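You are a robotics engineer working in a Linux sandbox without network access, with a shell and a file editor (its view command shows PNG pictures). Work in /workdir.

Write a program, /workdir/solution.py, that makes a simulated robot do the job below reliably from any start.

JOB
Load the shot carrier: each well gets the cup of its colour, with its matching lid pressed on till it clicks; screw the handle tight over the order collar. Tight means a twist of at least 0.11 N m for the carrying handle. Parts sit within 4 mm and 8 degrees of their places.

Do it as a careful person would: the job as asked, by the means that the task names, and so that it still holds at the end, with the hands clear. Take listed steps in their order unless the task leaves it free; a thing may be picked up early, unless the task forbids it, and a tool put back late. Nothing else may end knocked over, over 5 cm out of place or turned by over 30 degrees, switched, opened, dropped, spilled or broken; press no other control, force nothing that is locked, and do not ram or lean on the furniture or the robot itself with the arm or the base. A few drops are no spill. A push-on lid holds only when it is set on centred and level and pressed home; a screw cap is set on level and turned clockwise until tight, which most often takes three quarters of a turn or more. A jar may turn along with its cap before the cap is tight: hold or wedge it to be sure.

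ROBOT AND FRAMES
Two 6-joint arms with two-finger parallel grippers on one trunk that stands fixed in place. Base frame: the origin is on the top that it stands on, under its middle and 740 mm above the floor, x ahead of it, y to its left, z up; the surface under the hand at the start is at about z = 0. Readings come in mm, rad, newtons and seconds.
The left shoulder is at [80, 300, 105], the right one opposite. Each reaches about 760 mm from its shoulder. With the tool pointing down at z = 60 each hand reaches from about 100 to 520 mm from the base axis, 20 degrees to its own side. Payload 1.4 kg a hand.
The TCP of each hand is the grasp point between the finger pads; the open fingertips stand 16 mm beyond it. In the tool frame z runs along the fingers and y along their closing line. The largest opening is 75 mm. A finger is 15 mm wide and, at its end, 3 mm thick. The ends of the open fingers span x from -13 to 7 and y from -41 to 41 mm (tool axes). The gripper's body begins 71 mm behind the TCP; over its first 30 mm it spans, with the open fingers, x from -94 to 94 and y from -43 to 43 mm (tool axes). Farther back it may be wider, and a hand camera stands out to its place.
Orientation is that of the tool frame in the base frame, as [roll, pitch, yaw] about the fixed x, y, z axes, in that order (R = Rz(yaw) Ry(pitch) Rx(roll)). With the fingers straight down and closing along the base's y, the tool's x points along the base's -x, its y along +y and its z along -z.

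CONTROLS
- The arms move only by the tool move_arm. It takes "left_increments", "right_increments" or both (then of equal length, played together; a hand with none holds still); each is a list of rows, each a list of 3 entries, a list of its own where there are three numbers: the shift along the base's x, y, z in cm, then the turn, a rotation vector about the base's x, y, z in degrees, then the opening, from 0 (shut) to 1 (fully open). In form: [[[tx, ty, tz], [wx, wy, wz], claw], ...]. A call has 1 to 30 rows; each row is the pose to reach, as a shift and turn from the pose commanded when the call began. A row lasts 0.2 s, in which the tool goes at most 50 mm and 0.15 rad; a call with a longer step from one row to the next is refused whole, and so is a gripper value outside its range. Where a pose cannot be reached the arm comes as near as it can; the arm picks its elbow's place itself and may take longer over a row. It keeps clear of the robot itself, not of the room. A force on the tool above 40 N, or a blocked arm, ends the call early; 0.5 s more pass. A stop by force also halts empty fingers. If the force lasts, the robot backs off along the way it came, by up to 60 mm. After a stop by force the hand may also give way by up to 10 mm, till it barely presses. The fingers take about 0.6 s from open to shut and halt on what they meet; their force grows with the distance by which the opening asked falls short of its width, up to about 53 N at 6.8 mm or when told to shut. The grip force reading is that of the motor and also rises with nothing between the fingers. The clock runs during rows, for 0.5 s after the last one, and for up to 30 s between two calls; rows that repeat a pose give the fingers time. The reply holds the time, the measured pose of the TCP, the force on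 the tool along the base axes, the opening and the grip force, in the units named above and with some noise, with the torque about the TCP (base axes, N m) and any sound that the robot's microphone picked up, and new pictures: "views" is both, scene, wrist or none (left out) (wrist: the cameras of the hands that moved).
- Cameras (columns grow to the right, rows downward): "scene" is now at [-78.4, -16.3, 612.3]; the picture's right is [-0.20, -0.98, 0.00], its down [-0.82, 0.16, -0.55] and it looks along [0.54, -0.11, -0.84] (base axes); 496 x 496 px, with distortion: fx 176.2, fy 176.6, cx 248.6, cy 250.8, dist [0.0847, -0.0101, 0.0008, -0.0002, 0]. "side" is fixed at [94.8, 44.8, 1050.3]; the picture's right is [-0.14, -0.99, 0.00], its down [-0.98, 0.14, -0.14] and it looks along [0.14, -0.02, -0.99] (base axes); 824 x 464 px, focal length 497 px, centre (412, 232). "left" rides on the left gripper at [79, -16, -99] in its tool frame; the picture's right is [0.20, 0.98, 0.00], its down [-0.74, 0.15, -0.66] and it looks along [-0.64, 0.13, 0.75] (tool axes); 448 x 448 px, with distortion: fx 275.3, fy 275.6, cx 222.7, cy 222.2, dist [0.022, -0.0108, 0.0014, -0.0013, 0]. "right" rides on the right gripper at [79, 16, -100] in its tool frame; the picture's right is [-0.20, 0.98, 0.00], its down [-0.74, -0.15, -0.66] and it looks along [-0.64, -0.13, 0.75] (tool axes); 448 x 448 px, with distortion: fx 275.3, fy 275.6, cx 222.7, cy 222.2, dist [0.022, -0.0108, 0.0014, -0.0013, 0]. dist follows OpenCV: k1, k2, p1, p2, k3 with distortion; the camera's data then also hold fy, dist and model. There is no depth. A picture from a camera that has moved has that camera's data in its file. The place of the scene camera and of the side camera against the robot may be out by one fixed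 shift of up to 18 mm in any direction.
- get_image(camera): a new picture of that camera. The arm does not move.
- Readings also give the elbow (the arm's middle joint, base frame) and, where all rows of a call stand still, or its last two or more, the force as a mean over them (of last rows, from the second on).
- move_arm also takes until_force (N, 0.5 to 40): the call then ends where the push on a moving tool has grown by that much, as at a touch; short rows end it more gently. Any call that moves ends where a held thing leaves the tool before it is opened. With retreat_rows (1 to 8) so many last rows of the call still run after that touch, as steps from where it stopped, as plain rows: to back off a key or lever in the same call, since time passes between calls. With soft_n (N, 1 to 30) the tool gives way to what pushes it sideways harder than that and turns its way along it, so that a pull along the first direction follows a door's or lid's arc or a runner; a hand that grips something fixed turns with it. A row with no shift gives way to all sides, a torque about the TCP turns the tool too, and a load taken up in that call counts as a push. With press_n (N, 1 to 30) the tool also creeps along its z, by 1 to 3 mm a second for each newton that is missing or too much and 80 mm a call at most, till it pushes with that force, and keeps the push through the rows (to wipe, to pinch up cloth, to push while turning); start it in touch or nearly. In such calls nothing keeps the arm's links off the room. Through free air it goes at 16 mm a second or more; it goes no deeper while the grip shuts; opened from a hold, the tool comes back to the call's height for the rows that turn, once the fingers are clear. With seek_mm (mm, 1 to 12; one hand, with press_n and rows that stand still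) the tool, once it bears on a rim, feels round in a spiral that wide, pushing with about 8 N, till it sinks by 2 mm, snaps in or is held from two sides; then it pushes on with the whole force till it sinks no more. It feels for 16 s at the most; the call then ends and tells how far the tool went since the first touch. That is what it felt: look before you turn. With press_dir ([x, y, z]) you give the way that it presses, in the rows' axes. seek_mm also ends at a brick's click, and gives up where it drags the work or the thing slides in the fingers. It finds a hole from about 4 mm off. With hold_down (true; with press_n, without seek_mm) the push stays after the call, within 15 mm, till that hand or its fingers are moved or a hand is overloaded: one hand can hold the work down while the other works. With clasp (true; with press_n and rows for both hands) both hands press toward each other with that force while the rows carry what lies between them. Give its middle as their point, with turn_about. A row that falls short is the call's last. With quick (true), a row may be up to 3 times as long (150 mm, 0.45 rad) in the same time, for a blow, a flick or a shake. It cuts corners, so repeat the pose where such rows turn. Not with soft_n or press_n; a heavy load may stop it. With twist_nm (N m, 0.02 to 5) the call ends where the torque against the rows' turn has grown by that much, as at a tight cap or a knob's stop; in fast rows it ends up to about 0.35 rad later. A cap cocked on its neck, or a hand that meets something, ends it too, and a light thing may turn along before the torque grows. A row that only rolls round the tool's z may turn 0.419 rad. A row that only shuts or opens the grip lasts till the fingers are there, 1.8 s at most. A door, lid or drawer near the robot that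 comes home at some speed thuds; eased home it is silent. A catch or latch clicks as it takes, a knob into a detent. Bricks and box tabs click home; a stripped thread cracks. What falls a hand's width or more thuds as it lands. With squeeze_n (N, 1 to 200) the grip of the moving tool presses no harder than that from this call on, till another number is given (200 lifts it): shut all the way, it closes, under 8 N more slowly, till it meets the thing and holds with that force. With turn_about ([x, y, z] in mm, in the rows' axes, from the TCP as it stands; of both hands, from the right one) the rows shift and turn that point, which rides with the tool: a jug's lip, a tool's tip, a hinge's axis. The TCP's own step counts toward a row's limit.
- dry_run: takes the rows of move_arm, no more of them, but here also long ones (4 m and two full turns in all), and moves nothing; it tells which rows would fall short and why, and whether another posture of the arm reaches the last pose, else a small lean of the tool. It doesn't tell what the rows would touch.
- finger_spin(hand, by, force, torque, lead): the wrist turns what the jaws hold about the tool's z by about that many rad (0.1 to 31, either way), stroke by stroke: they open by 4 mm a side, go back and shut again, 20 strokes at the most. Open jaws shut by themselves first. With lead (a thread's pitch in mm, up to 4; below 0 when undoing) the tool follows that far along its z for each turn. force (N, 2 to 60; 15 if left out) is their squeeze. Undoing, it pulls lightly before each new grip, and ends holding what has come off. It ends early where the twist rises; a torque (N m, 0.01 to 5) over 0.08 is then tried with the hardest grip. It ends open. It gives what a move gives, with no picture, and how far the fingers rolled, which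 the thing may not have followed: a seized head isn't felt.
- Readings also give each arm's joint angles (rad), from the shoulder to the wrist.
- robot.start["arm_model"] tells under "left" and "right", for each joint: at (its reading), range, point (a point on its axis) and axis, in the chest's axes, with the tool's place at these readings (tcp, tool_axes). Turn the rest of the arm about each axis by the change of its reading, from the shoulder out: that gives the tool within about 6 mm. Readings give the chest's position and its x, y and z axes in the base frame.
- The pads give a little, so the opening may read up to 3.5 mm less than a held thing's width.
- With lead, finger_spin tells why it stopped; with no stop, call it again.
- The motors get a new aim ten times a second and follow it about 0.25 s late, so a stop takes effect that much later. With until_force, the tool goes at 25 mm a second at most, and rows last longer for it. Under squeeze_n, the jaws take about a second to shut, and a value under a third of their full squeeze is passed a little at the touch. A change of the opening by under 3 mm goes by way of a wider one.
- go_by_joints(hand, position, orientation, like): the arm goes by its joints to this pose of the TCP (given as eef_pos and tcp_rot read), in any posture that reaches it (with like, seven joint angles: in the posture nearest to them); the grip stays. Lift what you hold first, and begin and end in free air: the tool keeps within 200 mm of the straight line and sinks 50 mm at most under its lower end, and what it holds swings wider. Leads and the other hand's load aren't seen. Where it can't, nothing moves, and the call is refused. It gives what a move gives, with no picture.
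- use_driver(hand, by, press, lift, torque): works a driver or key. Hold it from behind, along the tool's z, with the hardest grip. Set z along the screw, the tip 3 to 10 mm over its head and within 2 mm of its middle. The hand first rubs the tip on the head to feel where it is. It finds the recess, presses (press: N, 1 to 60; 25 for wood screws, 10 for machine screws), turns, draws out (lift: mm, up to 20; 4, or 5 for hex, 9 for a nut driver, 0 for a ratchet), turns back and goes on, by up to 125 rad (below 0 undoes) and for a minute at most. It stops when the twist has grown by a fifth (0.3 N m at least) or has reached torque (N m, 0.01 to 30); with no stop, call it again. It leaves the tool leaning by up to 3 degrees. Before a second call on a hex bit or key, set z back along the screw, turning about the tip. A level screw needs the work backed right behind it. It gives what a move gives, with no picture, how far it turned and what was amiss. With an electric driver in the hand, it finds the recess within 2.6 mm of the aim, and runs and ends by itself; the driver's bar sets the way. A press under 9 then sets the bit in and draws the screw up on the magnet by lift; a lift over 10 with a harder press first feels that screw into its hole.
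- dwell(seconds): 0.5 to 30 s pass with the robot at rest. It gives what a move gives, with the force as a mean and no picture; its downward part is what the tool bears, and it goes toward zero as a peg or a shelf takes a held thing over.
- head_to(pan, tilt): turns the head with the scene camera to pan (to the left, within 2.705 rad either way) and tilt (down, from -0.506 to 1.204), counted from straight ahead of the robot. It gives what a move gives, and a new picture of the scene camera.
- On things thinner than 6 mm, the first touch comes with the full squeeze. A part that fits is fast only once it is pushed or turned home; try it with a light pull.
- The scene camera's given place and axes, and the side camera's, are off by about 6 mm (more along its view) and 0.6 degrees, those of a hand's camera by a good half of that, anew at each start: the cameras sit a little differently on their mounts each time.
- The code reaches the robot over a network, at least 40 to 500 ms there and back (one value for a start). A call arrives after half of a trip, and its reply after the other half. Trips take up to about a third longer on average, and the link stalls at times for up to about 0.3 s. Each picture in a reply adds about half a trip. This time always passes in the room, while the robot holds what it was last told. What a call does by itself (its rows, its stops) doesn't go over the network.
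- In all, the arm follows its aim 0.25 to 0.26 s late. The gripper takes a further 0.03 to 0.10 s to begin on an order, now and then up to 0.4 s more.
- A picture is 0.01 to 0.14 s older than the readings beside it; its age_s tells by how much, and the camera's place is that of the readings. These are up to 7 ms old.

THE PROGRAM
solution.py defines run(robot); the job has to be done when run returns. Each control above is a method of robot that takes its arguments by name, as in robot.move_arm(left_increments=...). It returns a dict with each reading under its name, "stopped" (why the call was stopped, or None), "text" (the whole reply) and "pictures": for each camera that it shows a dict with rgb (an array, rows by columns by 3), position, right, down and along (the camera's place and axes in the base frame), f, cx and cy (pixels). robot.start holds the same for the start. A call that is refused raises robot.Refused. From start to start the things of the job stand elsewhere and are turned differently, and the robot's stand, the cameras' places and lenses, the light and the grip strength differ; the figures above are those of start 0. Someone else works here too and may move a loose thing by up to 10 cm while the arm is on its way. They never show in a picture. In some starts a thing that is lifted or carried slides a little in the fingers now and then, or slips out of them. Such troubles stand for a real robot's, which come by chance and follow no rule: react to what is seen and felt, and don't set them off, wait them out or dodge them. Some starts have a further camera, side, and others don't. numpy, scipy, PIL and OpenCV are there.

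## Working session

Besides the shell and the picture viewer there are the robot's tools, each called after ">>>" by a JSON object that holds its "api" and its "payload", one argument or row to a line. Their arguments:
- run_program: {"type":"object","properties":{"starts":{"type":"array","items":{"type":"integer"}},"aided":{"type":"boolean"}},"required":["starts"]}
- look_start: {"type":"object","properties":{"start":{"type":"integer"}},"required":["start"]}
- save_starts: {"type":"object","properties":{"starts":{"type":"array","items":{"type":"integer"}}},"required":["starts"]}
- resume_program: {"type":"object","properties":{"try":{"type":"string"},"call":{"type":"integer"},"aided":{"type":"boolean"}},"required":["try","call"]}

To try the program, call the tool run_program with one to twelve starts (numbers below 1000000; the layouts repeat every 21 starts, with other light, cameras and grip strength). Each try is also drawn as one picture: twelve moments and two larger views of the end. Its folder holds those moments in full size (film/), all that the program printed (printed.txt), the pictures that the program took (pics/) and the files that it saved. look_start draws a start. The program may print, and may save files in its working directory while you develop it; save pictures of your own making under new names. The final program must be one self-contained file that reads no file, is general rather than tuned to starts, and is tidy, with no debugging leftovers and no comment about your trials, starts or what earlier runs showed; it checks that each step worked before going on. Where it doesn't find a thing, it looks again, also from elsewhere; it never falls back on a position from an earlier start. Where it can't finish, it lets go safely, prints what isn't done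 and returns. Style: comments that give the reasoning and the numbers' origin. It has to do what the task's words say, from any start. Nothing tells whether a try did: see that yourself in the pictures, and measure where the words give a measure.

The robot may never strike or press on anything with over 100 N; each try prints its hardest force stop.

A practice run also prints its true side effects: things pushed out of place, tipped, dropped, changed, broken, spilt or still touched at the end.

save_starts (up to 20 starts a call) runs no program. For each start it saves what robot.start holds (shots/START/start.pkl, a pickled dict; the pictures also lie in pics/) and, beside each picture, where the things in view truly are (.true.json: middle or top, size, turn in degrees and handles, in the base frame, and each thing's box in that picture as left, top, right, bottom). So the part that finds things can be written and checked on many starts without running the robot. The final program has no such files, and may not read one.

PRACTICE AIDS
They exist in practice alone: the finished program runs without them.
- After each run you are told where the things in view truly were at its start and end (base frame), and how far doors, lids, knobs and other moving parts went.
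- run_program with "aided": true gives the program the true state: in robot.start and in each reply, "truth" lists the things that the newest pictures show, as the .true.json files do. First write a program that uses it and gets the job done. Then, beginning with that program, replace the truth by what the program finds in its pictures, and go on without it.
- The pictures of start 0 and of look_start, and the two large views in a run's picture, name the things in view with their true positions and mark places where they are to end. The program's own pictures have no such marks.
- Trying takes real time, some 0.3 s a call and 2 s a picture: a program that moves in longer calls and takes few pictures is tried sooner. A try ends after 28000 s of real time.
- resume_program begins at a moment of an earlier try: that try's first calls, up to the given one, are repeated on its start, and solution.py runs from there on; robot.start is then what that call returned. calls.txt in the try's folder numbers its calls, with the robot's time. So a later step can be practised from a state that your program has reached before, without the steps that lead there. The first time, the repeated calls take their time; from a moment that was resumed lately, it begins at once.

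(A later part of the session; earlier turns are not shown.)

```bash
cd /workdir; sed -n 561,1060p solution.py
```

```text
            count = max(norm(step.p) / 40, norm(rotvec(step.R)) / 0.12, abs(joints[2] - rows[-1][2]) / elbow_step)
            rows += list(np.linspace(rows[-1], joints, int(count) + 2)[1:])
        for part in np.array_split(rows[1:], (len(rows) + 28) // 30):
            self.send(part)

    def creep(self, poses):
        """Go through poses near full stretch.  There 5 mm take 0.1 rad of the elbow, which in one row makes the hand bob."""
        self.follow(map(self.reach, poses), elbow_step=0.02)

    def reach(self, pose):
        joints = self.joints_for(pose)
        if joint_margin(joints) < 0:
            raise Failed(f"the {self.hand} arm does not reach {pose.p.round()}")
        return joints

    def aimed_joints(self):
        joints = inverse(self.hand, self.command)
        return self.joints if joints is None else joints

    def aim(self):
        """The pose that the motors are now heading for."""
        return self.pose_at(self.aimed_joints())

    def bearing_down(self, pose, force):
        """The aim that pushes the held thing straight down with a force, while its seat holds the tool at pose.

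        Merely aiming lower would also push outward with half that force, which tips a cup out of its well.
        """
        joints = self.reach(pose)
        levers = [(self.pose_at(joints + e)(self.grip.p) - self.pose_at(joints - e)(self.grip.p))[2] / 2e-3
                  for e in 1e-3 * np.eye(6)]
        return self.pose_at(joints - force * np.array(levers) / STIFFNESS)

    def glide(self, goal, step=12.0, shake=0.0, calm=0, **options):
        """Go straight to goal, `step` mm a row, shaking on the way and then less and less for `calm` rows."""
        start = self.aim()
        count = int(max(norm(goal.p - start.p) / step, norm(rotvec(goal.R @ start.R.T)) / 0.06)) + 1
        count = min(count, 30 - calm)
        path = [self.reach(start.toward(goal, (k + 1) / count)) for k in range(count)]
        sizes = [shake] * count + list(np.linspace(shake or 1, 0, calm))
        path += path[-1:] * calm
        self.send([q + SHAKE * size * (-1) ** k for k, (q, size) in enumerate(zip(path, sizes))], **options)

    def settle(self, goal):
        """Come to rest at goal, in free air, to about half a millimetre."""
        self.glide(goal, calm=12)
        # Free of friction, what is left between command and reading is sag, and a little chance.
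        self.command = self.command.toward(self.reading, 0.6 if norm(self.reading.p - self.command.p) < 2 else 1)

    def stay(self, rows=1, **options):
        row = [[0, 0, 0], [0, 0, 0], float(self.opening / WIDE)]
        self.take(self.robot.move_arm(**{self.hand + "_increments": [row] * rows}, **options))
        return self.reply

    def set_opening(self, opening, **options):
        self.opening = min(opening, WIDE)
        self.stay(3, **options)

    def is_holding(self):
        """The pads give up to 3.5 mm, and a cup is 3 mm narrower below its rim."""
        return self.held is not None and -8 < self.width - 2 * self.held.radius < 3

    # Seeing

    def look(self, rows=1):
        """A picture by the hand's camera, placed in the working frame, with the gripper masked."""
        view = View(self.stay(rows, views="wrist")["pictures"][self.hand], self.table)
        view.joints = self.joints
        view.pose = self.mount
        for side in (-1, 1):
            view.hide((FINGER + [0, self.width / 2, 0]) * [1, side, 1])
        view.hide([[x, y, z] for x in (-90, 0) for y in (-110, 0, 110) for z in (-64, -90)])
        view.pose = self.pose * self.mount
        return view

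    def locate_camera(self, views):
        """Find the camera's place on the gripper from where the open fingertips show in its pictures."""
        # The dark fingers stay while the background changes, so each pixel's second brightest value shows them alone.
        red = np.sort([view.rgb[..., 0] for view in views], axis=0)[-2]
        view = copy.copy(views[0])
        view.pose = self.mount
        tips = np.array([(FINGER_APEX + [0, WIDE / 2, 0]) * [1, side, 1] for side in (-1, 1)])
        seen = []
        for left, top in view.project(tips).astype(int) - 35:  # 35 pixels are about 17 mm there
            patch = cv2.resize(red[top:top + 85, left:left + 70], None, fx=4, fy=4, interpolation=cv2.INTER_CUBIC)
            dark = patch < (np.percentile(patch[-20:], 5) + np.median(patch[:160])) / 2
            labels = cv2.connectedComponents(dark.astype(np.uint8))[1]
            rows, columns = np.nonzero(labels == np.bincount(np.r_[0, labels[-1][dark[-1]]]).argmax())
            apex = rows < rows.min() + 10
            seen.append([left + (columns[apex].mean() - 1.5) / 4, top + (rows[apex].mean() - 1.5) / 4])
        across = [np.eye(3) - np.outer(ray, ray) for ray in view.rays(seen)]
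        place = np.linalg.solve(sum(across), across[0] @ tips[0] + across[1] @ tips[1])
        if norm(place - self.mount.p) < 25 and norm(across[0] @ (tips[0] - place)) < 1:  # both rays meet their tips
            self.mount = Pose(place, self.mount.R)

    def calibrate(self, sightings):
        """Fit the arm's errors to (joint readings, a landmark's pose, its pose as seen from the camera)."""
        def misses(x):
            error = x * ERROR_SD
            mount = Pose(R=rot(error[12:] - self.error[12:])) * self.mount
            rows = []
            for joints, landmark, seen in sightings:
                placed = self.pose_at(joints, error) * mount * seen
                rows.append(np.r_[(placed.p - landmark.p) / 0.6, rotvec(placed.R @ landmark.R.T) / (0.25 * DEG)])
            return np.array(rows)

        x = self.error / ERROR_SD
        for tolerance in (np.inf, 6, 3, 3):
            now = misses(x)
            weights = np.repeat(1 / (1 + (norm(now) / tolerance) ** 2 / 6), 6)
            slopes = np.array([(misses(x + 1e-3 * e) - now).ravel() / 1e-3 for e in np.eye(len(x))])
            x = x - np.linalg.solve(slopes * weights @ slopes.T + np.eye(len(x)), slopes * weights @ now.ravel() + x)
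        self.mount = Pose(R=rot((x * ERROR_SD - self.error)[12:])) * self.mount
        self.error = x * ERROR_SD


# ---------------------------------------------------------------------------- keeping clear

# Radius and height of the upright cylinder that holds each kind of thing.
BULK = {"cup": (25.0, CUP_HEIGHT), "lid": (28.0, LID_HEIGHT), "collar": (13.5, COLLAR_HEIGHT),
        "handle": (16.0, HANDLE_HEIGHT), "stand": (27.0, 20.0)}
LEAFLET_HALF, LEAFLET_LENGTH, LEAFLET_SLOPE, LEAFLET_TO_WALL = 210.0, 297.0, 63 * DEG, 210.0
# The head's mast with its clamp, and the arms' feet with their plates: x, y, radius, top.
FIXTURES = [(0, 0, 25, 560), (0, 0, 58, 45)] + [(60, side * y, 45, top) for side in (-1, 1)
                                                for y, top in ((230, 12), (300, 60), (370, 12))]


class Thing:
    def __init__(self, kind, colour, place):
        self.kind, self.colour, self.place = kind, colour, np.array(place, float)
        self.name = f"{colour} {kind}" if colour else kind
        self.solids = part_solids(kind, colour)
        self.radius, self.height = BULK[kind]
        self.berth = self.radius + 8 * (kind == "handle")  # the handle topples at a touch
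        self.seat = None  # its foot in the carrier's frame, once it is loaded
        self.turned, self.twists = 0.0, [0.0]  # how far it has been screwed on, and the torques felt on the way
        self.fastened = False  # pressed on till it clicked, or screwed tight


@functools.lru_cache(None)
def hand_balls(hand, opening):
    """Balls (x, y, z, radius) in the tool frame that cover fingers, gripper body and camera."""
    balls = [(x, side * max(20, opening / 2 + 8), -88, 22) for x in (-75, -45, -15) for side in (-1, 0, 1)]
    balls += [(-44, 0, -125, 42), (35, -10 * SIDE[hand], -115, 22), (81, -16 * SIDE[hand], -104, 25)]
    for z, back, thickness in ((13, -8, 4), (5, -14, 5), (-5, -21, 7), (-17, -30, 10), (-30, -40, 14),
                               (-45, -51, 18), (-60, -70, 26)):
        r = thickness / 2
        balls += [(x, side * (opening / 2 + r), z, r) for side in (-1, 1) for x in np.linspace(back + r, 8 - r, 4)]
    return np.array(balls)


def arm_balls(arm, joints, opening, load=None):
    """The same for the whole arm in the working frame; load is a thing and its pose in the tool frame."""
    pose = arm.pose_at(joints)
    ideal, (shoulder, elbow, corner, wrist, hub) = chain(arm.hand, joints + arm.error[:6])
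    links = np.vstack([hub, np.linspace(wrist, corner, 6), np.linspace(elbow, shoulder, 6)]) + pose.p - ideal.p
    balls = hand_balls(arm.hand, round(opening))
    balls = [np.c_[pose(balls[:, :3]), balls[:, 3]], np.c_[links, [40, 42, 40, 40, 40, 45, 52, 52, 45, 42, 42, 42, 55]]]
    if load:
        thing, grip = load
        rims = np.vstack([circle(r, z, 8) for r in (0.4 * thing.radius, thing.radius) for z in (0, thing.height / 2)])
        balls.insert(0, np.c_[(pose * grip)(rims), np.zeros(len(rims))])
    return np.vstack(balls)


class Room:
    """What stands on the table, and the ways of an arm between it."""

    def __init__(self, arms):
        self.arms = arms
        self.things = {}
        self.carrier = None  # its pose
        self.wells = {}
        self.leaflet = None  # pose of the middle of its lower edge, x toward the wall
        self.random = np.random.default_rng(0)

    def fixtures(self):
        return FIXTURES + np.r_[np.mean([arm.error[8:10] for arm in self.arms.values()], axis=0), 0, 0]

    def other(self, arm):
        return next(a for a in self.arms.values() if a is not arm)

    def belongs(self, thing):
        return thing.kind != "stand" and thing.colour in (None, *self.wells)

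    def loose_things(self):
        return [t for t in self.things.values() if t.seat is None and all(t is not a.held for a in self.arms.values())]

    def loaded_solids(self, but=None):
        """The carrier with what sits on it; a closed cup only hides what is behind it."""
        loaded = [t for t in self.things.values() if t.seat is not None and t is not but]
        closed = [t.colour for t in loaded if t.kind == "lid"]
        return carrier_solids(self.wells) + [s._replace(stuff="plain") if t.kind == "cup" and t.colour in closed else s
                                             for t in loaded for s in moved_solids(t.solids, t.seat)]

    def obstacles(self, arm, spare=(), tall=False, later=False):
        """A function that gives the least distance of some balls from everything but the things in spare.

        With tall, the whole table counts as being as high as the handle, wherever that may have been put.
        With later, the other arm counts as parked.
        """
        posts = list(self.fixtures())
        posts += [(*t.place[:2], t.berth, t.place[2] + t.height) for t in self.things.values()
                  if t not in spare and not any(t is a.held for a in self.arms.values())]
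        if self.carrier:
            posts += [(*self.carrier([s.x, s.y, 0])[:2], s.radius, s.top) for s in carrier_solids(self.wells)]
        posts = np.array(posts, float)
        other = self.other(arm)
        others = arm_balls(other, other.parked if later else other.joints, WIDE)
        others[:, 3] += 30  # the robot halts its arms about 20 mm from each other

        def gap(balls):
            centres, radii = balls[:-2, :3], balls[:-2, 3]  # the last two are the shoulder, which stays put
            beside = norm(centres[:, None, :2] - posts[:, :2]) - posts[:, 2]
            above = centres[:, 2:] - posts[:, 3]
            gaps = np.where((beside > 0) & (above > 0), np.hypot(beside, above), np.maximum(beside, above)).min(1)
            gaps = np.minimum(gaps, (cdist(centres, others[:, :3]) - others[:, 3]).min(1))
            hand = centres[:-11]  # it also keeps off its own arm's shoulder, which ends at z = 200
            gaps[:-11] = np.minimum(gaps[:-11], norm(hand[:, :2] - balls[-1, :2]) - 55 + 99 * (hand[:, 2] > 200))
            # Fingers and their load may come close to the table and the leaflet; the rest of the arm may not.
            gaps = np.minimum(gaps, centres[:, 2] + (-HANDLE_HEIGHT if tall else 100 * (radii < 20)))
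            if self.leaflet:
                x, y, z = self.leaflet.inverse()(centres).T
                sheet = np.max([z * np.cos(LEAFLET_SLOPE) - x * np.sin(LEAFLET_SLOPE), np.abs(y) - LEAFLET_HALF,
                                z - LEAFLET_LENGTH * np.sin(LEAFLET_SLOPE)], axis=0)
                gaps = np.minimum(gaps, np.minimum(sheet + 7 * (radii < 20), LEAFLET_TO_WALL - x) - 10)
            return (gaps - radii).min()

        return gap

    def route(self, arm, goal, effort=4):
        """Joint readings along a free way to goal; with more effort, narrower ways will do."""
        load = (arm.held, arm.grip) if arm.held else None
        may_lean = not (arm.held and arm.held.kind == "cup")
        foot = arm_base(arm.hand) * [1, 1, 0]

        # Ways are straight in (bearing, radius, height, yaw from the bearing, tilt).
        def polar(pose):
            (x, y, z), (yaw, tilt) = pose.p - foot, yaw_and_tilt(pose.R)
            return np.array([np.arctan2(y, x), np.hypot(x, y), z, wrap(yaw - np.arctan2(y, x)), tilt])

        def joints_at(point):
            bearing, radius, height, yaw, tilt = point
            return arm.joints_for(Pose(foot + radius * heading(bearing) + height * UP, tool_axes(bearing + yaw, tilt)))

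        ends = np.array([polar(arm.aim()), polar(goal)])
        scale = np.array([max(*ends[:, 1], 300), 1, 1, 300, 300])

        def spread(corners, step, ease=False):
            lengths = np.r_[0, np.cumsum(norm(np.diff(corners, axis=0) * scale))]
            shares = np.linspace(0, 1, int(lengths[-1] / step) + 4)
            if ease:
                shares = (1 - np.cos(np.pi * shares)) / 2
            return np.array([np.interp(shares * lengths[-1], lengths, c) for c in np.transpose(corners)]).T

        def leaned(point):
            while may_lean and joint_margin(joints_at(point)) < 0.06 and point[4] < 65 * DEG:
                point = point + [0, 0, 0, 0, 4 * DEG]
            return point

        def detours(count):
            for height in (0, 100, 125, 150, 175, 200):
                for farthest in (900, 500, 440, 380, 300):
                    yield [leaned(np.array([p[0], min(p[1], farthest), max(height, p[2]), p[3], p[4]])) for p in ends]
            for _ in range(count):
                vias = ends + self.random.normal(size=(2, 5)) * [0.15, 70, 0, 0.4, 0]
                vias[:, 2] = np.maximum(ends[:, 2], self.random.uniform(80, 220, 2))
                vias[:, 4] = np.maximum(ends[:, 4], self.random.uniform(-0.7, 0.2))  # leaning back, it reaches little
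                lifts = ends + self.random.uniform(0, 50, (2, 1)) * [0, 0, 1, 0, 0]
                yield [leaned(point) for point in (lifts[0], *vias, lifts[1])]

        def is_free(corners, gap, margin, at_ends):
            points = spread(corners, 18)[1:-1]
            for point in points[self.random.permutation(len(points))]:
                joints = joints_at(point)
                # The ends may lie close to things, so the gap need only grow on the way from them.
                needed = min(margin, *(at_ends - 2 + margin / 50 * norm((ends - point)[:, :2] * scale[:2])))
                if joint_margin(joints) < 0.005 or gap(arm_balls(arm, joints, arm.width, load)) < needed:
                    return False
            return True

        for tall, margin, count in ((True, 22, 0), (False, 35, 40), (False, 20, 200), (False, 8, 400))[:effort]:
            tests = [(gap, margin, np.array([gap(arm_balls(arm, q, arm.width, load)) for q in (arm.joints, arm.reach(goal))]))
                     for gap in [self.obstacles(arm, tall=t) for t in {tall, False}]]
            for vias in detours(count):
                corners = [ends[0], *vias, ends[1]]
                if all(is_free(corners, *test) for test in tests):
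                    path = [joints_at(point) for point in spread(corners, 16 if load else 22, ease=True)[1:]]
                    if all(joints is not None for joints in path):
                        return path
        raise Failed(f"no free way for the {arm.hand} arm to {goal.p.round()}")

    def travel(self, arm, goal):
        arm.follow(self.route(arm, goal))


# ---------------------------------------------------------------------------- finding things

SEEN, SURE = 0.5, 0.78  # scores of a part's probes; a clear sight of it gives about 1


def grid(*axes):
    return np.stack(np.meshgrid(*axes, indexing="ij"), -1).reshape(-1, len(axes)).astype(float)


def disc(radius, z):
    return np.vstack([circle(0.35 * radius, z, 4), circle(0.7 * radius, z, 8), circle(radius, z, 14)])


def agreement(views, probes, places):
    """How well a thing at each place (x, y, yaw) explains the pictures.

    A probe is (points of the thing, a stuff, a weight): the weight counts as far as they show that stuff.
    """
    scores = []
    for some in np.array_split(places, len(places) // 4000 + 1):
        score = np.zeros(len(some))
        for points, stuff, weight in probes:
            flat = (some[:, :1] + 1j * some[:, 1:2]) + np.exp(1j * some[:, 2:]) * (points[:, 0] + 1j * points[:, 1])
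            spots = np.stack([flat.real, flat.imag, np.broadcast_to(points[:, 2], flat.shape)], -1)
            shown, seen = 0, 0
            for view in views:
                pixels = view.project(spots)
                visible = 1 - sample(view.hidden, pixels)
                shown = shown + (sample(view.like(stuff), pixels) * visible).mean(1)
                seen = seen + visible.mean(1)
            # The last term discounts what only one of many views shows.
            score += weight * shown / (np.maximum(seen, 0.35) + 0.1 * min(len(views), 4))
        scores.append(score)
    return np.concatenate(scores)


def best_place(views, probes, places, steps):
    """The best of these places, refined from the steps between them down to an eighth; and its score."""
    for _ in range(4):
        leaders = places[np.argsort(-agreement(views, probes, places))[:6]]
        steps = np.array(steps) / 2
        places = (leaders[:, None] + grid(*[[-s, 0, s] if s else [0] for s in steps])).reshape(-1, 3)
    scores = agreement(views, probes, places)
    return places[scores.argmax()], scores.max()


def find_leaflet(views, near=None):
    """The leaning sheet: paper along its edges, bare table before it, no paper beside it.  Near a known pose, more finely."""
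    def sheet(ups, sides):
        up, side = grid(ups, sides).T
        return np.c_[up * np.cos(LEAFLET_SLOPE), side, up * np.sin(LEAFLET_SLOPE)]

    across, upward = np.linspace(-195, 195, 14), np.linspace(15, 270, 7)
    places = grid(np.arange(150, 800, 20), np.arange(-500, 501, 20), np.arange(-110, 111, 5) * DEG)
    stages = [(18, (20, 20, 5 * DEG)), (6, (16, 16, 3 * DEG))]
    if near:
        places, stages = np.r_[near.p[:2], rotvec(near.R)[2]][None], [stages[1], (3, (8, 8, 2 * DEG))]
    for band, steps in stages:
        inside, outside = LEAFLET_HALF - band, LEAFLET_HALF + band
        probes = [(sheet([band], across), "paper", 1), (sheet([band], across), "table", -0.5),
                  (grid([-1.5 * band], across, [0]), "table", 1), (sheet([100, 200], across), "table", -1),
                  (sheet(upward, [-inside, inside]), "paper", 1), (sheet(upward, [-outside, outside]), "paper", -1)]
        place, score = best_place(views, probes, places, steps)
        places = place[None]
    return Pose([*place[:2], 0], rot_z(place[2])), score


def well_probes(middle, colour, top=None):
    """An empty well is a ring of its colour; a filled one shows a disc of it, at the height `top`."""
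    if top:
        return [(disc(21, top) + middle * [1, 1, 0], colour, 1 / 3)]
    return [(circle(24, WELL_TOP - 7, 12) + middle * [1, 1, 0], colour, 1 / 3),
            (circle(6, WELL_TOP - 7, 4) + middle * [1, 1, 0], colour, -1 / 3)]


def find_carrier(view, wells, near=None, tops=()):
    """The black disc with three coloured rings: its pose, its wells (found if none are given) and a score of about 1."""
    middle, span = ([400, 0, 0], 450) if near is None else (near * [1, 1, 0], 130)
    places = middle + grid(np.arange(-span, span, 8), np.arange(-span, span, 8), [0])
    plate = [(disc(72, DECK), "table", -1), (disc(72, DECK), "black", 1), (circle(98, DECK / 2, 16), "black", -1)]
    plate += [(disc(66, WELL_TOP), colour, 1) for colour in COLOURS]
    places = places[np.argsort(-agreement([view], plate, places))[:40]]
    places = (places[:, None] + grid([-2, 2], [-2, 2], np.arange(0, 360, 6) * DEG)).reshape(-1, 3)
    if not wells:
        middles = [WELL_CIRCLE * heading(angle * DEG) + DECK * UP for angle in (0, 120, 240)]
        rings = [{colour: agreement([view], well_probes(m, colour), places) for colour in COLOURS} for m in middles]
        order = max(itertools.permutations(COLOURS, 3), key=lambda o: sum(r[c] for r, c in zip(rings, o)).max())
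        wells = dict(zip(order, middles))
    probes = [probe for colour, m in wells.items() for probe in well_probes(m, colour, dict(tops).get(colour))]
    place, score = best_place([view], probes, places, (4, 4, 6 * DEG))
    return Pose([*place[:2], 0], rot_z(place[2])), wells, score


def part_probes(thing):
    """The top of a part shows its stuff, and what lies round it does not."""
    stuff, z, inner, outer = {"cup": (thing.colour, DRINK_LEVEL, 19, 28), "lid": (thing.colour, LID_HEIGHT - 4, 25, 34),
                              "collar": ("white", COLLAR_HEIGHT - 2, 11, 21), "stand": ("white", 4, 24, 32),
                              "handle": ("black", HANDLE_HEIGHT - 8, 14, 27)}[thing.kind]
    return [(disc(inner, z), stuff, 1), (circle(outer, z, 16), stuff, -0.8), (circle(outer + 8, z, 12), "table", 0.2)]


def any_shows(views, thing, place):
    """Whether a view has the thing's outline at about this place; a shadow or a printed picture has under 0.4 of it."""
    fits = (fit_outline(view, thing.solids, Pose(place), (8, 8, 2), 0) for view in views)
    return any(fit.share > 0.5 and fit.count > 48 for fit in fits)


def places_showing(views, stuff, height, last):
    """The places, 7 mm apart, over which some view shows a stuff at this height; and the last known one."""
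    spots = [view.on_level(2 * np.argwhere((view.like(stuff) > 60 + view.hidden)[::2, ::2])[:, ::-1], height) for view in views]
    return np.unique((np.vstack(spots + [last]) * [1, 1, 0] / 7).round(), axis=0) * 7


def find_part(views, thing, allowed):
    """The best place for a part among those that show its stuff and pass the test `allowed`; and its score.

    Of doubtful places that score about alike, one that has the part's outline goes first.
    """
    probes = part_probes(thing)
    top, stuff, _ = probes[0]
    places = places_showing(views, stuff, top[0, 2], thing.place)
    places = places[allowed(places)]
    if not len(places):
        return thing.place, 0.0
    places, choices = places[np.argsort(-agreement(views, probes, places))], []
    while len(places) and len(choices) < 15:
        place, score = best_place(views, probes, places[:6], (7, 7, 0))
        choices.append((place, score))
        if score < 0.6 * choices[0][1]:
            break
        if score > SURE or any_shows(views, thing, place):
            return place, score
        places = places[norm(places - place) > 35]
    return choices[0]


def hide_solids(view, solids, pose):
    for s in solids:
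        view.hide(pose(np.vstack([circle(s.radius + 1, z, 16) for z in (s.bottom, s.top)]) + [s.x, s.y, 0]))


def hide_arm(view, arm):
    for *centre, radius in arm_balls(arm, arm.joints, arm.width):
        if (centre - view.pose.p) @ view.pose.R[:, 2] > 2 * radius:
            view.hide(centre + circle(0.85 * radius + 4, 0, 10) @ view.pose.R.T)


# ---------------------------------------------------------------------------- looking round

class Survey(Room):
    """Fills the room with what the cameras show, and keeps it up to date."""

    def __init__(self, robot):
        super().__init__({hand: Arm(robot, hand) for hand in SIDE})
        self.robot = robot
        self.table = learn_table(robot.start["pictures"]["scene"])

    def bearing(self, arm, place):
        x, y, _ = place - arm.base
        return np.arctan2(y, x)

    def go_to_first(self, arm, poses, margin=25):
        """Travel to the first of these poses that is ahead of the mast, within reach and well above everything."""
        gap = self.obstacles(arm, tall=True)
        for pose in poses:
            joints = arm.joints_for(pose)
            if pose.p[0] > 40 and joint_margin(joints) > 0.04 and gap(arm_balls(arm, joints, WIDE)) > margin:
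                try:
                    arm.follow(self.route(arm, pose, effort=3))
                except Failed:
                    continue
                return pose
        return None

    def rise(self, arm):
        """Straight up until the fingers are above everything, leaning the hand as far as that takes; empty fingers open."""
        height = max([HANDLE_HEIGHT] + [t.place[2] + t.height for t in self.things.values()]) + 50
        for lean in range(0, 50, 5) if arm.pose.p[2] < height - 5 else ():
            pose = Pose([*arm.pose.p[:2], height], arm.pose.R @ rot_y(-lean * DEG))
            if min(joint_margin(arm.joints_for(arm.aim().toward(pose, share))) - 0.1 * share for share in (0.2, 0.5, 1)) > 0:
                arm.glide(pose)
                break
        if arm.width < WIDE - 2 and not arm.held:
            arm.set_opening(WIDE)

    def park(self, arm):
        """Fold the arm up, as far to its own side as the wall lets it."""
        foot = arm_base(arm.hand) * [1, 1, 0]
        poses = [Pose(foot + radius * heading(bearing) + 170 * UP, tool_axes(bearing, 15 * DEG))
                 for bearing in SIDE[arm.hand] * DEG * np.array([30, 15, 0, -15, -30, -45]) for radius in (200, 160)]
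        if min(norm(pose.p - arm.pose.p) for pose in poses) > 12:
            self.go_to_first(arm, poses)
        arm.parked = arm.joints

    def hide_robot(self, view, arms):
        for arm in arms:
            hide_arm(view, arm)
        for x, y, radius, top in self.fixtures()[1:]:  # the mast leans away from the table and hides none of it
            hide_solids(view, [Solid("plain", radius + 4, 0, top)], Pose([x, y, 0]))
        return view

    def scene_view(self):
        picture = self.robot.get_image(camera="scene")["pictures"]["scene"]
        return self.hide_robot(View(picture, self.table), self.arms.values())
```

```bash
cd /workdir; sed -n 1061,1540p solution.py
```

```text
    def hand_view(self, arm):
        return self.hide_robot(arm.look(), [self.other(arm)])

    def view_poses(self, arm, place, turn, tilt, height=150):
        """Poses from which the camera has a place in the clear half of its picture, the nearest to the wish first."""
        for less, more, higher in sorted(itertools.product((0, 0.3, 0.6, 1), range(0, 41, 8), {150 - height, 0, 40, 90}),
                                         key=lambda c: 40 * c[0] + c[1] + abs(c[2]) / 3):
            lean = (tilt + more) * DEG
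            if lean < 52 * DEG:
                axes = tool_axes(self.bearing(arm, place) + (1 - less) * turn * DEG, lean)
                eye = axes @ arm.mount.p + height * UP + higher * UP
                ray = axes @ rot_y(-21 * DEG) @ UP
                yield Pose(place * [1, 1, 0] - (eye - ray * (eye[2] - DECK) / ray[2]) * [1, 1, 0] + (height + higher) * UP, axes)

    def look_at(self, arm, place, turn=0, tilt=0, height=150):
        """A view of a place, or None if the arm cannot get one."""
        return self.go_to_first(arm, self.view_poses(arm, place, turn, tilt, height)) and self.hand_view(arm)

    def calibrate(self, arm):
        """Fit the arm's errors to the carrier, seen in postures that differ in every joint; returns views of all the table."""
        views, seen = [], []
        solids = carrier_solids(self.wells)
        for turn, tilt in ((0, 12), (45, 0), (50, 28), (0, 34), (-50, 28), (-45, 0), (0, -8)):
            view = self.look_at(arm, self.carrier.p, turn, tilt)
            if view is None:
                continue
            views.append(view)
            rough = find_carrier(view, self.wells, self.carrier.p)[0]
            fit = fit_outline(view, solids, rough, 30, 5 * DEG, (9, 6, 4, 3, 2, 2))
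            if fit.share > 0.6 and fit.count > 150 and (not seen or norm(fit.pose.p - self.carrier.p) < 25):
                seen.append((view.joints, self.carrier, view.pose.inverse() * fit.pose))
                arm.calibrate(seen)
        if len(seen) < 3:
            return []
        views += self.sweep(arm)
        for _ in range(2):  # the camera's place and its turn depend on each other
            arm.locate_camera(views)
            arm.calibrate(seen)
        for view in views:
            view.pose = arm.pose_at(view.joints) * arm.mount
        return views

    def sweep(self, arm):
        """Pictures of the table all round an arm.  Those on the way back show what stands within 17 cm of its foot."""
        foot = arm_base(arm.hand) * [1, 1, 0]
        far, near = ((215, 180, 10), (215, 180, 17), (160, 180, 20)), ((140, 155, 10), (155, 150, 5), (170, 155, 6))
        views = []
        for turn, choices in zip((-65, -35, -5, 25, 10, -20, -50, -80), [far] * 4 + [near] * 4):
            bearing = SIDE[arm.hand] * turn * DEG
            if self.go_to_first(arm, [Pose(foot + radius * heading(bearing) + height * UP, tool_axes(bearing, tilt * DEG))
                                      for radius, height, tilt in choices]):
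                views.append(self.hand_view(arm))
        return views

    def is_open_table(self, places, thing):
        """Which of these places a thing could stand at."""
        x, y, _ = self.leaflet.inverse()(places).T
        free = (x < LEAFLET_TO_WALL) & ((x < 0) | (np.abs(y) > LEAFLET_HALF))
        reach = np.min([norm((places - a.base)[:, :2]) for a in self.arms.values()], axis=0)
        free &= (reach > (90 if thing.kind == "handle" else 70)) & (reach < 880)  # an arm's foot is as black as the knob
        free &= (places[:, 0] > -20) & (norm(places - self.carrier.p) > 70 + thing.radius)
        for *middle, radius, _ in self.fixtures():
            free &= norm(places[:, :2] - middle) > radius + 10
        for t in self.things.values():
            if t is not thing:
                free &= norm((places - t.place)[:, :2]) > 0.7 * (t.radius + thing.radius)
        return free

    def hide_known(self, views, but=None):
        """Mask the carrier and the known things, so that they are not taken for the one that is sought."""
        for view in views:
            hide_solids(view, self.loaded_solids(but), self.carrier)
            for thing in self.loose_things():
                if thing is not but:
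                    hide_solids(view, thing.solids, Pose(thing.place))
        return views

    def identify(self, views, wanted):
        """Enter the wanted things that the views show, the surest first; return the scores of all."""
        def search(thing):
            return find_part(views, thing, lambda places: self.is_open_table(places, thing))

        self.hide_known(views)
        found, scores = {t: search(t) for t in wanted}, {}
        while found:
            thing = max(found, key=lambda t: found[t][1])
            thing.place, scores[thing] = found.pop(thing)
            if scores[thing] > SEEN:
                self.things[thing.name] = thing
                self.hide_known(views)
                found.update({t: search(t) for t in found if t.colour == thing.colour})
        return scores

    def close_views(self, place, height):
        """Views of a place and 10 cm round it from three sides, by the nearer arm as far as it can.

        A view in which the robot stands before or behind a thing of this height does not count.
        """
        def is_new(eye):
            return all(unit(eye - place) @ unit(view.pose.p - place) < np.cos(15 * DEG) for view in views)

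        def count():
            return sum(sample(view.hidden, view.project(place + disc(20, height))[None]).mean() < 0.3 for view in views)

        views = []
        for arm in sorted(self.arms.values(), key=lambda a: norm(a.base - place)):
            if count() < 2:
                self.park(self.other(arm))
                for turn in (45, 0, -45, 90, -90):
                    poses = (pose for pose in self.view_poses(arm, place, turn, 0, 180) if is_new(pose(arm.mount.p)))
                    if count() < 3 and self.go_to_first(arm, poses):
                        views.append(self.hand_view(arm))
        return views

    def wide_views(self):
        views = []
        for arm in self.arms.values():
            self.park(self.other(arm))
            views += self.sweep(arm)
            self.park(arm)
        return views + [self.scene_view()]

    def seek(self, thing):
        """Look for a thing round its last place, then all over the table; only a close look counts."""
        def allowed(places):
            return self.is_open_table(places, thing) & np.all([norm(places - p) > 30 for p in refuted], axis=0)

        wide, refuted = [], []
        for _ in range(4):
            close = self.hide_known(self.close_views(thing.place, thing.height), thing)
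            place, score = find_part(close, thing, lambda p: self.is_open_table(p, thing) & (norm(p - thing.place) < 140))
            if score > SEEN and any_shows(close, thing, place):
                thing.place, self.things[thing.name] = place, thing
                return
            refuted.append(thing.place)
            wide = (wide or self.hide_known(self.wide_views(), thing)) + close
            place, score = find_part(wide, thing, allowed)
            if score < SEEN / 2:
                break
            thing.place = place
        thing.place = refuted[0]
        raise Failed(f"the {thing.name} is nowhere to be seen")

    def strays(self, view, target):
        """The loose things that a view shows near the target, away from where they were."""
        def is_stray(thing):
            def allowed(places):
                moved = norm(places - thing.place)
                return (moved > 25) & (moved < 120) & (norm(places - target.place) < 130) & self.is_open_table(places, thing)
            place, score = find_part([view], thing, allowed)
            return score > 0.7 and any_shows([view], thing, place)

        self.hide_known([view])
        return [t for t in self.loose_things() if t is not target and is_stray(t)]

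    def spot_leaflet(self):
        """Find the leaflet, which marks the wall.  It scores about 2.4, or 1.5 behind an arm; other things score under 1."""
        pan, tilt = self.robot.start["head pan, tilt"]
        views = []
        for turn in (0.5, -0.5, 0):
            views.append(self.scene_view())
            self.leaflet, score = find_leaflet(views)
            if score > 1.7:
                return
            self.robot.head_to(pan=pan + turn, tilt=tilt)
        if score < 1:
            raise Failed("the leaflet is nowhere to be seen")

    def spot_carrier(self):
        """The carrier's pose and wells as the head sees them, or else the hands."""
        carrier, wells, score = find_carrier(self.scene_view(), self.wells)
        if score < SEEN:
            carrier, wells, score = max((find_carrier(view, self.wells) for view in self.wide_views()), key=lambda f: f[2])
        if score < SEEN:
            raise Failed("the carrier is nowhere to be seen")
        return carrier, wells

    def look_round(self):
        for arm in self.arms.values():
            self.rise(arm)
        self.spot_leaflet()
        for arm in self.arms.values():
            self.park(arm)
        self.carrier, self.wells = self.spot_carrier()
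        views = []
        for arm in self.arms.values():
            for _ in range(3):
                own = self.calibrate(arm)
                self.park(arm)
                carrier, _ = self.spot_carrier()
                if own and norm(carrier.p - self.carrier.p) < 12:
                    break
                self.carrier = carrier  # the landmark was moved meanwhile
            else:
                raise Failed(f"the {arm.hand} camera does not see the carrier well")
            views += own
        self.leaflet, _ = find_leaflet(views, self.leaflet)
        views.append(self.scene_view())
        wanted = [Thing(kind, colour, np.zeros(3)) for kind in ("cup", "lid") for colour in COLOURS]
        wanted += [Thing(kind, None, np.zeros(3)) for kind in ("collar", "handle", "stand")]
        for thing, score in self.identify(views, wanted).items():
            if score < SURE and self.belongs(thing):
                self.seek(thing)


# ---------------------------------------------------------------------------- picking and placing

# How each kind is held: the height on its axis that comes to (x, z) of the tool frame, and the squeeze.
# A cup hangs by its rim with the fingertips still above the well's ring; the collar is taken by its upper half.
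Hold = namedtuple("Hold", "height x z squeeze")
HOLDS = {"cup": Hold(51, -6, -8, 18), "lid": Hold(6, -0.5, 10, 30), "collar": Hold(14, -1, 8, 25),
         "handle": Hold(96, -3, 2, 50)}
Stance = namedtuple("Stance", "cost yaw opening")
Plan = namedtuple("Plan", "cost arm tilt take put")
OVER_CUPS = CUP_HEIGHT + 10  # fingertips at this height pass over all that stands on the table but the handle
OVER_LOAD = DECK + LID_SEAT + LID_HEIGHT + 10  # and a part's foot at this one, over all on the carrier
SKIM = 12.0  # a held thing aimed this high clears the table although the arm may sag by a centimetre


def hold_pose(thing, foot, yaw, tilt):
    """The tool's pose that holds a thing standing at foot, with the fingertips at least 1.5 mm above that."""
    hold, axes = HOLDS[thing.kind], tool_axes(yaw, tilt)
    pose = Pose(foot + hold.height * UP - axes @ [hold.x, 0, hold.z], axes)
    return pose.raised(max(0, foot[2] + 1.5 - tip_height(pose)))


def tip_height(pose):
    return pose(FINGER[:3])[:, 2].min()


def hover_height(thing, pose):
    """How far above a holding pose the hand stops to look."""
    return max(OVER_CUPS, thing.place[2] + thing.height + 10) - tip_height(pose)


def least_share(thing):
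    """How much of its outline a thing shows at least; the handle's chrome shaft mirrors the table behind it."""
    return 0.3 if thing.kind == "handle" else 0.45


def longest_run(stances):
    """The most stances that follow each other without a gap in yaw."""
    gaps = np.nonzero(np.diff([s.yaw for s in stances]) > 11 * DEG)[0] + 1
    return max((stances[a:b] for a, b in zip([0, *gaps], [*gaps, len(stances)])), key=len)


class Hands(Survey):
    """Takes things and sets them down."""

    target = None  # the thing that a hand last went for

    def stances(self, arm, thing, foot, tilt, openings, lift, widest=120, least_margin=0.03):
        """Each way to hold a thing at foot, and `lift` above it, turned up to `widest` degrees from the arm."""
        gap = self.obstacles(arm, [thing], later=True)
        found = []
        for turn in range(-widest, widest + 1, 10):
            yaw = self.bearing(arm, foot) + turn * DEG
            pose = hold_pose(thing, foot, yaw, tilt)
            joints = arm.joints_for(pose)
            margin = min(joint_margin(joints), joint_margin(arm.joints_for(pose.raised(lift))))
            if margin < least_margin:
                continue
            clear_when_shut = gap(arm_balls(arm, joints, 2 * thing.radius + 5))
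            for opening in openings:
                clear = min(gap(arm_balls(arm, joints, opening)), clear_when_shut)
                if clear > 1:
                    cost = (turn / 45) ** 2 + 60 / min(clear, 20) + 0.3 / min(margin, 0.15)
                    found.append(Stance(cost + 0.3 * (openings[0] - opening), yaw, opening))
        return found

    def choose(self, thing, goal, screwing=False):
        """The best arm and stances to take a thing and to set its foot down at goal, or None."""
        openings = [min(WIDE, 2 * thing.radius + spare) for spare in (24, 11)]
        plans = []
        # Next to an arm's own foot the fingers have to point backward, which will do for a place on the table.
        for arm, tilt in itertools.product(self.arms.values(), np.arange(0 if goal[2] else -40, 56, 5) * DEG):
            hover = hover_height(thing, hold_pose(thing, thing.place, 0, tilt))
            take = min(self.stances(arm, thing, thing.place, tilt, openings, hover), default=None)
            if take is None:
                continue
            take = take._replace(cost=take.cost + 20 * len(self.crowding(thing)))
            if screwing:  # from the anticlockwise end of as long a stroke as there is room for
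                run = longest_run(self.stances(arm, thing, goal, tilt, openings[:1], OVER_LOAD - goal[2], 60, 0.07))
                put = run[-1]._replace(cost=100 / len(run)) if len(run) > 3 else None
            else:
                lift = OVER_LOAD - goal[2] if goal[2] else hover
                put = min(self.stances(arm, thing, goal, tilt, [2 * thing.radius + 5], lift), default=None)
            if put:  # at about 15 degrees the camera sees the held thing and its place best
                plans.append(Plan(take.cost + put.cost + (tilt / DEG - 15) ** 2 / 80, arm, tilt, take, put))
        return min(plans, key=lambda plan: plan.cost, default=None)

    def locate(self, view, thing, span):
        """Update a thing's place from a view, which must show it within about `span` of where it was."""
        def fit_from(start):
            return fit_outline(view, thing.solids, guess, (span, span, 3), 0, start=start)

        guess = Pose(thing.place)
        places = thing.place * [1, 1, 0] + grid(*[np.arange(-span, span + 1, 3)] * 2, [0])
        fit = best_fit(map(fit_from, (guess, Pose(best_place([view], part_probes(thing), places, (3, 3, 0))[0]))))
        # A cup's rim has two edges, and a fit may lock onto the wrong one: try nearer, farther, higher and lower.
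        sight = unit(fit.pose(thing.height * UP) - view.pose.p)
        fit = best_fit([fit] + [fit_from(fit.pose.shifted(far * sight + up * UP)) for far, up in grid([-5, 5], [-1.5, 1.5])])
        if fit.share < least_share(thing) or fit.count < 25:
            raise Failed(f"the {thing.name} is not where it was")
        thing.place = fit.pose.p

    def grasp(self, thing, plan, wary=True):
        """Go down round a thing in three stages, looking after each, and shut the fingers on it."""
        def goal():
            return hold_pose(thing, thing.place, plan.take.yaw, plan.tilt)

        arm, self.target = plan.arm, thing
        self.park(self.other(arm))
        self.travel(arm, goal().raised(hover_height(thing, goal())))
        view = self.hand_view(arm)
        self.locate(view, thing, 15)
        for stray in self.strays(view, thing) if wary else ():
            self.seek(stray)
            raise Failed(f"the {stray.name} was in the way")
        arm.opening = plan.take.opening
        for height in (thing.place[2] + thing.height + 4 - tip_height(goal()), 0):
            arm.settle(goal().raised(height))
            self.locate(arm.look(), thing, 3)
        if norm(goal().p - arm.pose.p) > 1.5:
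            arm.settle(goal())
        self.shut(arm, thing, Pose(thing.place, rot_z(plan.take.yaw)))

    def shut(self, arm, thing, pose):
        """Grip a thing that is at this pose."""
        arm.grasp = arm.grip = arm.pose.inverse() * pose
        arm.grasp.p[1] = 0  # the fingers draw it to their middle
        arm.set_opening(0, squeeze_n=HOLDS[thing.kind].squeeze)
        arm.held, thing.seat = thing, None
        if not arm.is_holding():
            raise Failed(f"the fingers shut to {arm.width:.0f} mm on the {thing.name}")

    def crowding(self, thing):
        """The taller neighbours that a thing could catch on as it is lifted."""
        return [t for t in self.loose_things()
                if t.height > thing.height and norm((t.place - thing.place)[:2]) < t.berth + thing.radius + 5]

    def pick(self, thing, plan, wary=True):
        arm = plan.arm
        away = unit(sum(((thing.place - t.place) * [1, 1, 0] for t in self.crowding(thing)), np.zeros(3)))
        self.grasp(thing, plan, wary)
        arm.glide(arm.aim().shifted((hover_height(thing, arm.pose) - 3) * UP + 12 * away), step=8)
        self.measure_grip(arm, arm.look())

    def measure_grip(self, arm, view):
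        """See how the held thing sits between the fingers, and mask it in the view."""
        def fit_from(start, slide_sd, swing_sd, roll_sd=1):
            return fit_outline(held, thing.solids, Pose(), (2, 0.5, slide_sd), np.array([roll_sd, swing_sd, 1]) * DEG,
                               pivot=pivot.p, start=start)

        thing, held = arm.held, view.unmasked()
        if not arm.is_holding():
            raise Failed(f"the {thing.name} slipped out of the fingers")
        for other in self.things.values():
            if other.kind == "cup" and thing.kind == "lid" and other.colour == thing.colour:  # their edges look alike
                hide_solids(held, [Solid("plain", other.radius, 0, other.height)], Pose(other.place))
            elif other.seat is not None and (other.place - arm.pose.p)[:2] @ unit((view.pose.p - arm.pose.p)[:2]) > 25:
                hide_solids(held, other.solids, Pose(other.place))
        held.pose, pivot = arm.grasp.inverse() * arm.mount, Pose(HOLDS[thing.kind].height * UP)
        fit = fit_from(arm.grasp.inverse() * arm.grip, 2, 0.3 if thing.kind == "lid" else 3)
        # It may also have slid down or swung between the pads; a cup, held by its rim alone, may slide on one side.
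        starts = [pivot * Pose(-down * UP, rot_y(swing * DEG)) * pivot.inverse()
                  for down, swing in grid([0, 6, 12, 19], [-8, 0, 8])]
        slid = best_fit(fit_from(start, 12, 5, 4 if thing.kind == "cup" else 1) for start in starts) if fit.share < 0.72 else fit
        grip = arm.grasp * fit.pose
        if slid.merit > max(fit.merit + 0.1, least_share(thing) + 0.2) and slid.count > 1.15 * fit.count:
            fit, grip = slid, arm.grasp * slid.pose
            arm.grasp = grip
        if fit.share > least_share(thing) + 0.05:
            arm.grip = grip
            if fit.pose.p[2] < -13:
                raise Failed(f"the {thing.name} has slid to the fingertips")
        elif fit.count and fit.share < least_share(thing) - 0.1:
            raise Failed(f"the {thing.name} does not sit in the fingers as it was taken")
        hide_solids(view, thing.solids, arm.pose * arm.grip)

    def lower(self, arm, goal, height):
        """Shake the held thing down toward `height` above goal; returns how high it stays."""
        arm.glide(goal.raised(height), step=1.5, shake=0.7, calm=5)
        return arm.pose.p[2] - goal.p[2]

    def let_go(self, arm):
        """Open just enough to clear the thing, and rise until the fingertips are above it."""
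        thing = arm.held
        thing.place = arm.pose(arm.grip.p)
        arm.set_opening(2 * thing.radius + 6)
        arm.held = None
        arm.glide(arm.aim().raised(thing.place[2] + thing.height + 12 - tip_height(arm.pose)), step=3, shake=0.5)

    def free_spots(self, thing):
        """Places with room for the fingers, nearest first; between the arms and the things there is surely table."""
        known = [arm_base(hand) for hand in SIDE] + [self.carrier.p] + [t.place for t in self.things.values()]
        table = cv2.convexHull(np.float32(known)[:, :2].copy())
        spots = np.array([s for s in grid(np.arange(150, 600, 30), np.arange(-420, 421, 30), [0])
                          if cv2.pointPolygonTest(table, tuple(s[:2]), False) > 0])
        room = [norm((spots - t.place)[:, :2]) - t.radius for t in self.things.values() if t is not thing]
        room += [norm(spots - self.carrier.p) - 79, -self.leaflet.inverse()(spots)[:, 0]]
        spots = spots[np.min(room, axis=0) > thing.radius + 25]
        return spots[np.argsort(norm(spots - thing.place))]

    def set_down(self, arm, spot, yaw):
        goal = Pose(spot, rot_z(yaw)) * arm.grip.inverse()
        self.travel(arm, goal.raised(25))
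        self.ground(arm, goal)

    def ground(self, arm, goal):
        """Lower the held thing until the table holds it up, at about goal, and let go."""
        thing = arm.held
        arm.settle(goal.raised(SKIM))
        for depth in (4, 9, 14):
            if self.lower(arm, goal, -depth) > 2.5 - depth:
                break
        self.let_go(arm)
        thing.place[2] = 0

    def rearrange(self, moved, tightest, wanted, limit):
        """Set a thing down elsewhere, so that the plan which `wanted` makes costs less than limit.

        False if no place will do, or if taking the thing would cost more than `tightest`.
        """
        home, choices = moved.place, []
        spots = self.free_spots(moved)
        for spot in spots[::len(spots) // 14 + 1]:
            first = self.choose(moved, spot)
            moved.place = spot
            second = first and first.take.cost < tightest and wanted()
            moved.place = home
            if second and second.cost < limit:
                choices.append((first.cost / 2 + second.cost + norm(spot - home) / 200, first, spot))
        if choices:
            _, plan, spot = min(choices, key=lambda choice: choice[0])
            self.pick(moved, plan)
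            self.set_down(plan.arm, spot, plan.put.yaw)
            self.rise(plan.arm)
        return bool(choices)

    def free_hand(self, arm):
        """After a mishap: put back on the table what the hand still holds, and lift it clear."""
        thing = arm.held
        if thing:  # a move ends where the thing leaves the fingers
            thing.place = arm.pose(arm.grip.p) * [1, 1, 0]
        if arm.is_holding() and thing.turned:
            self.let_go(arm)
        elif arm.is_holding():
            tilt = yaw_and_tilt(arm.grip.R.T)[1]
            choices = [(stance.cost + norm(spot - thing.place) / 50, stance.yaw, tuple(spot))
                       for spot in self.free_spots(thing)[:40]
                       for stance in self.stances(arm, thing, spot, tilt, [2 * thing.radius + 6], 45)]
            if not choices:
                raise Failed(f"there is no room to put the {thing.name} down")
            _, yaw, spot = min(choices)
            self.set_down(arm, spot, yaw)
        arm.held = None
        self.rise(arm)

    def withdraw(self, arm):
        try:
            self.free_hand(arm)
            self.park(arm)
        except (Failed, self.robot.Refused) as error:
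            print(f"The {arm.hand} hand is not clear: {error}.")


# ---------------------------------------------------------------------------- things at the edge of reach

# The joint margin with the elbow 10 degrees from straight.  Nearer to it, friction reads as a large force.
STRETCHED = 0.01


class Reaching(Hands):
    """Brings nearer what is too far away to be taken from above."""

    def distance(self, thing):
        return min(norm((thing.place - arm.base)[:2]) for arm in self.arms.values())
```

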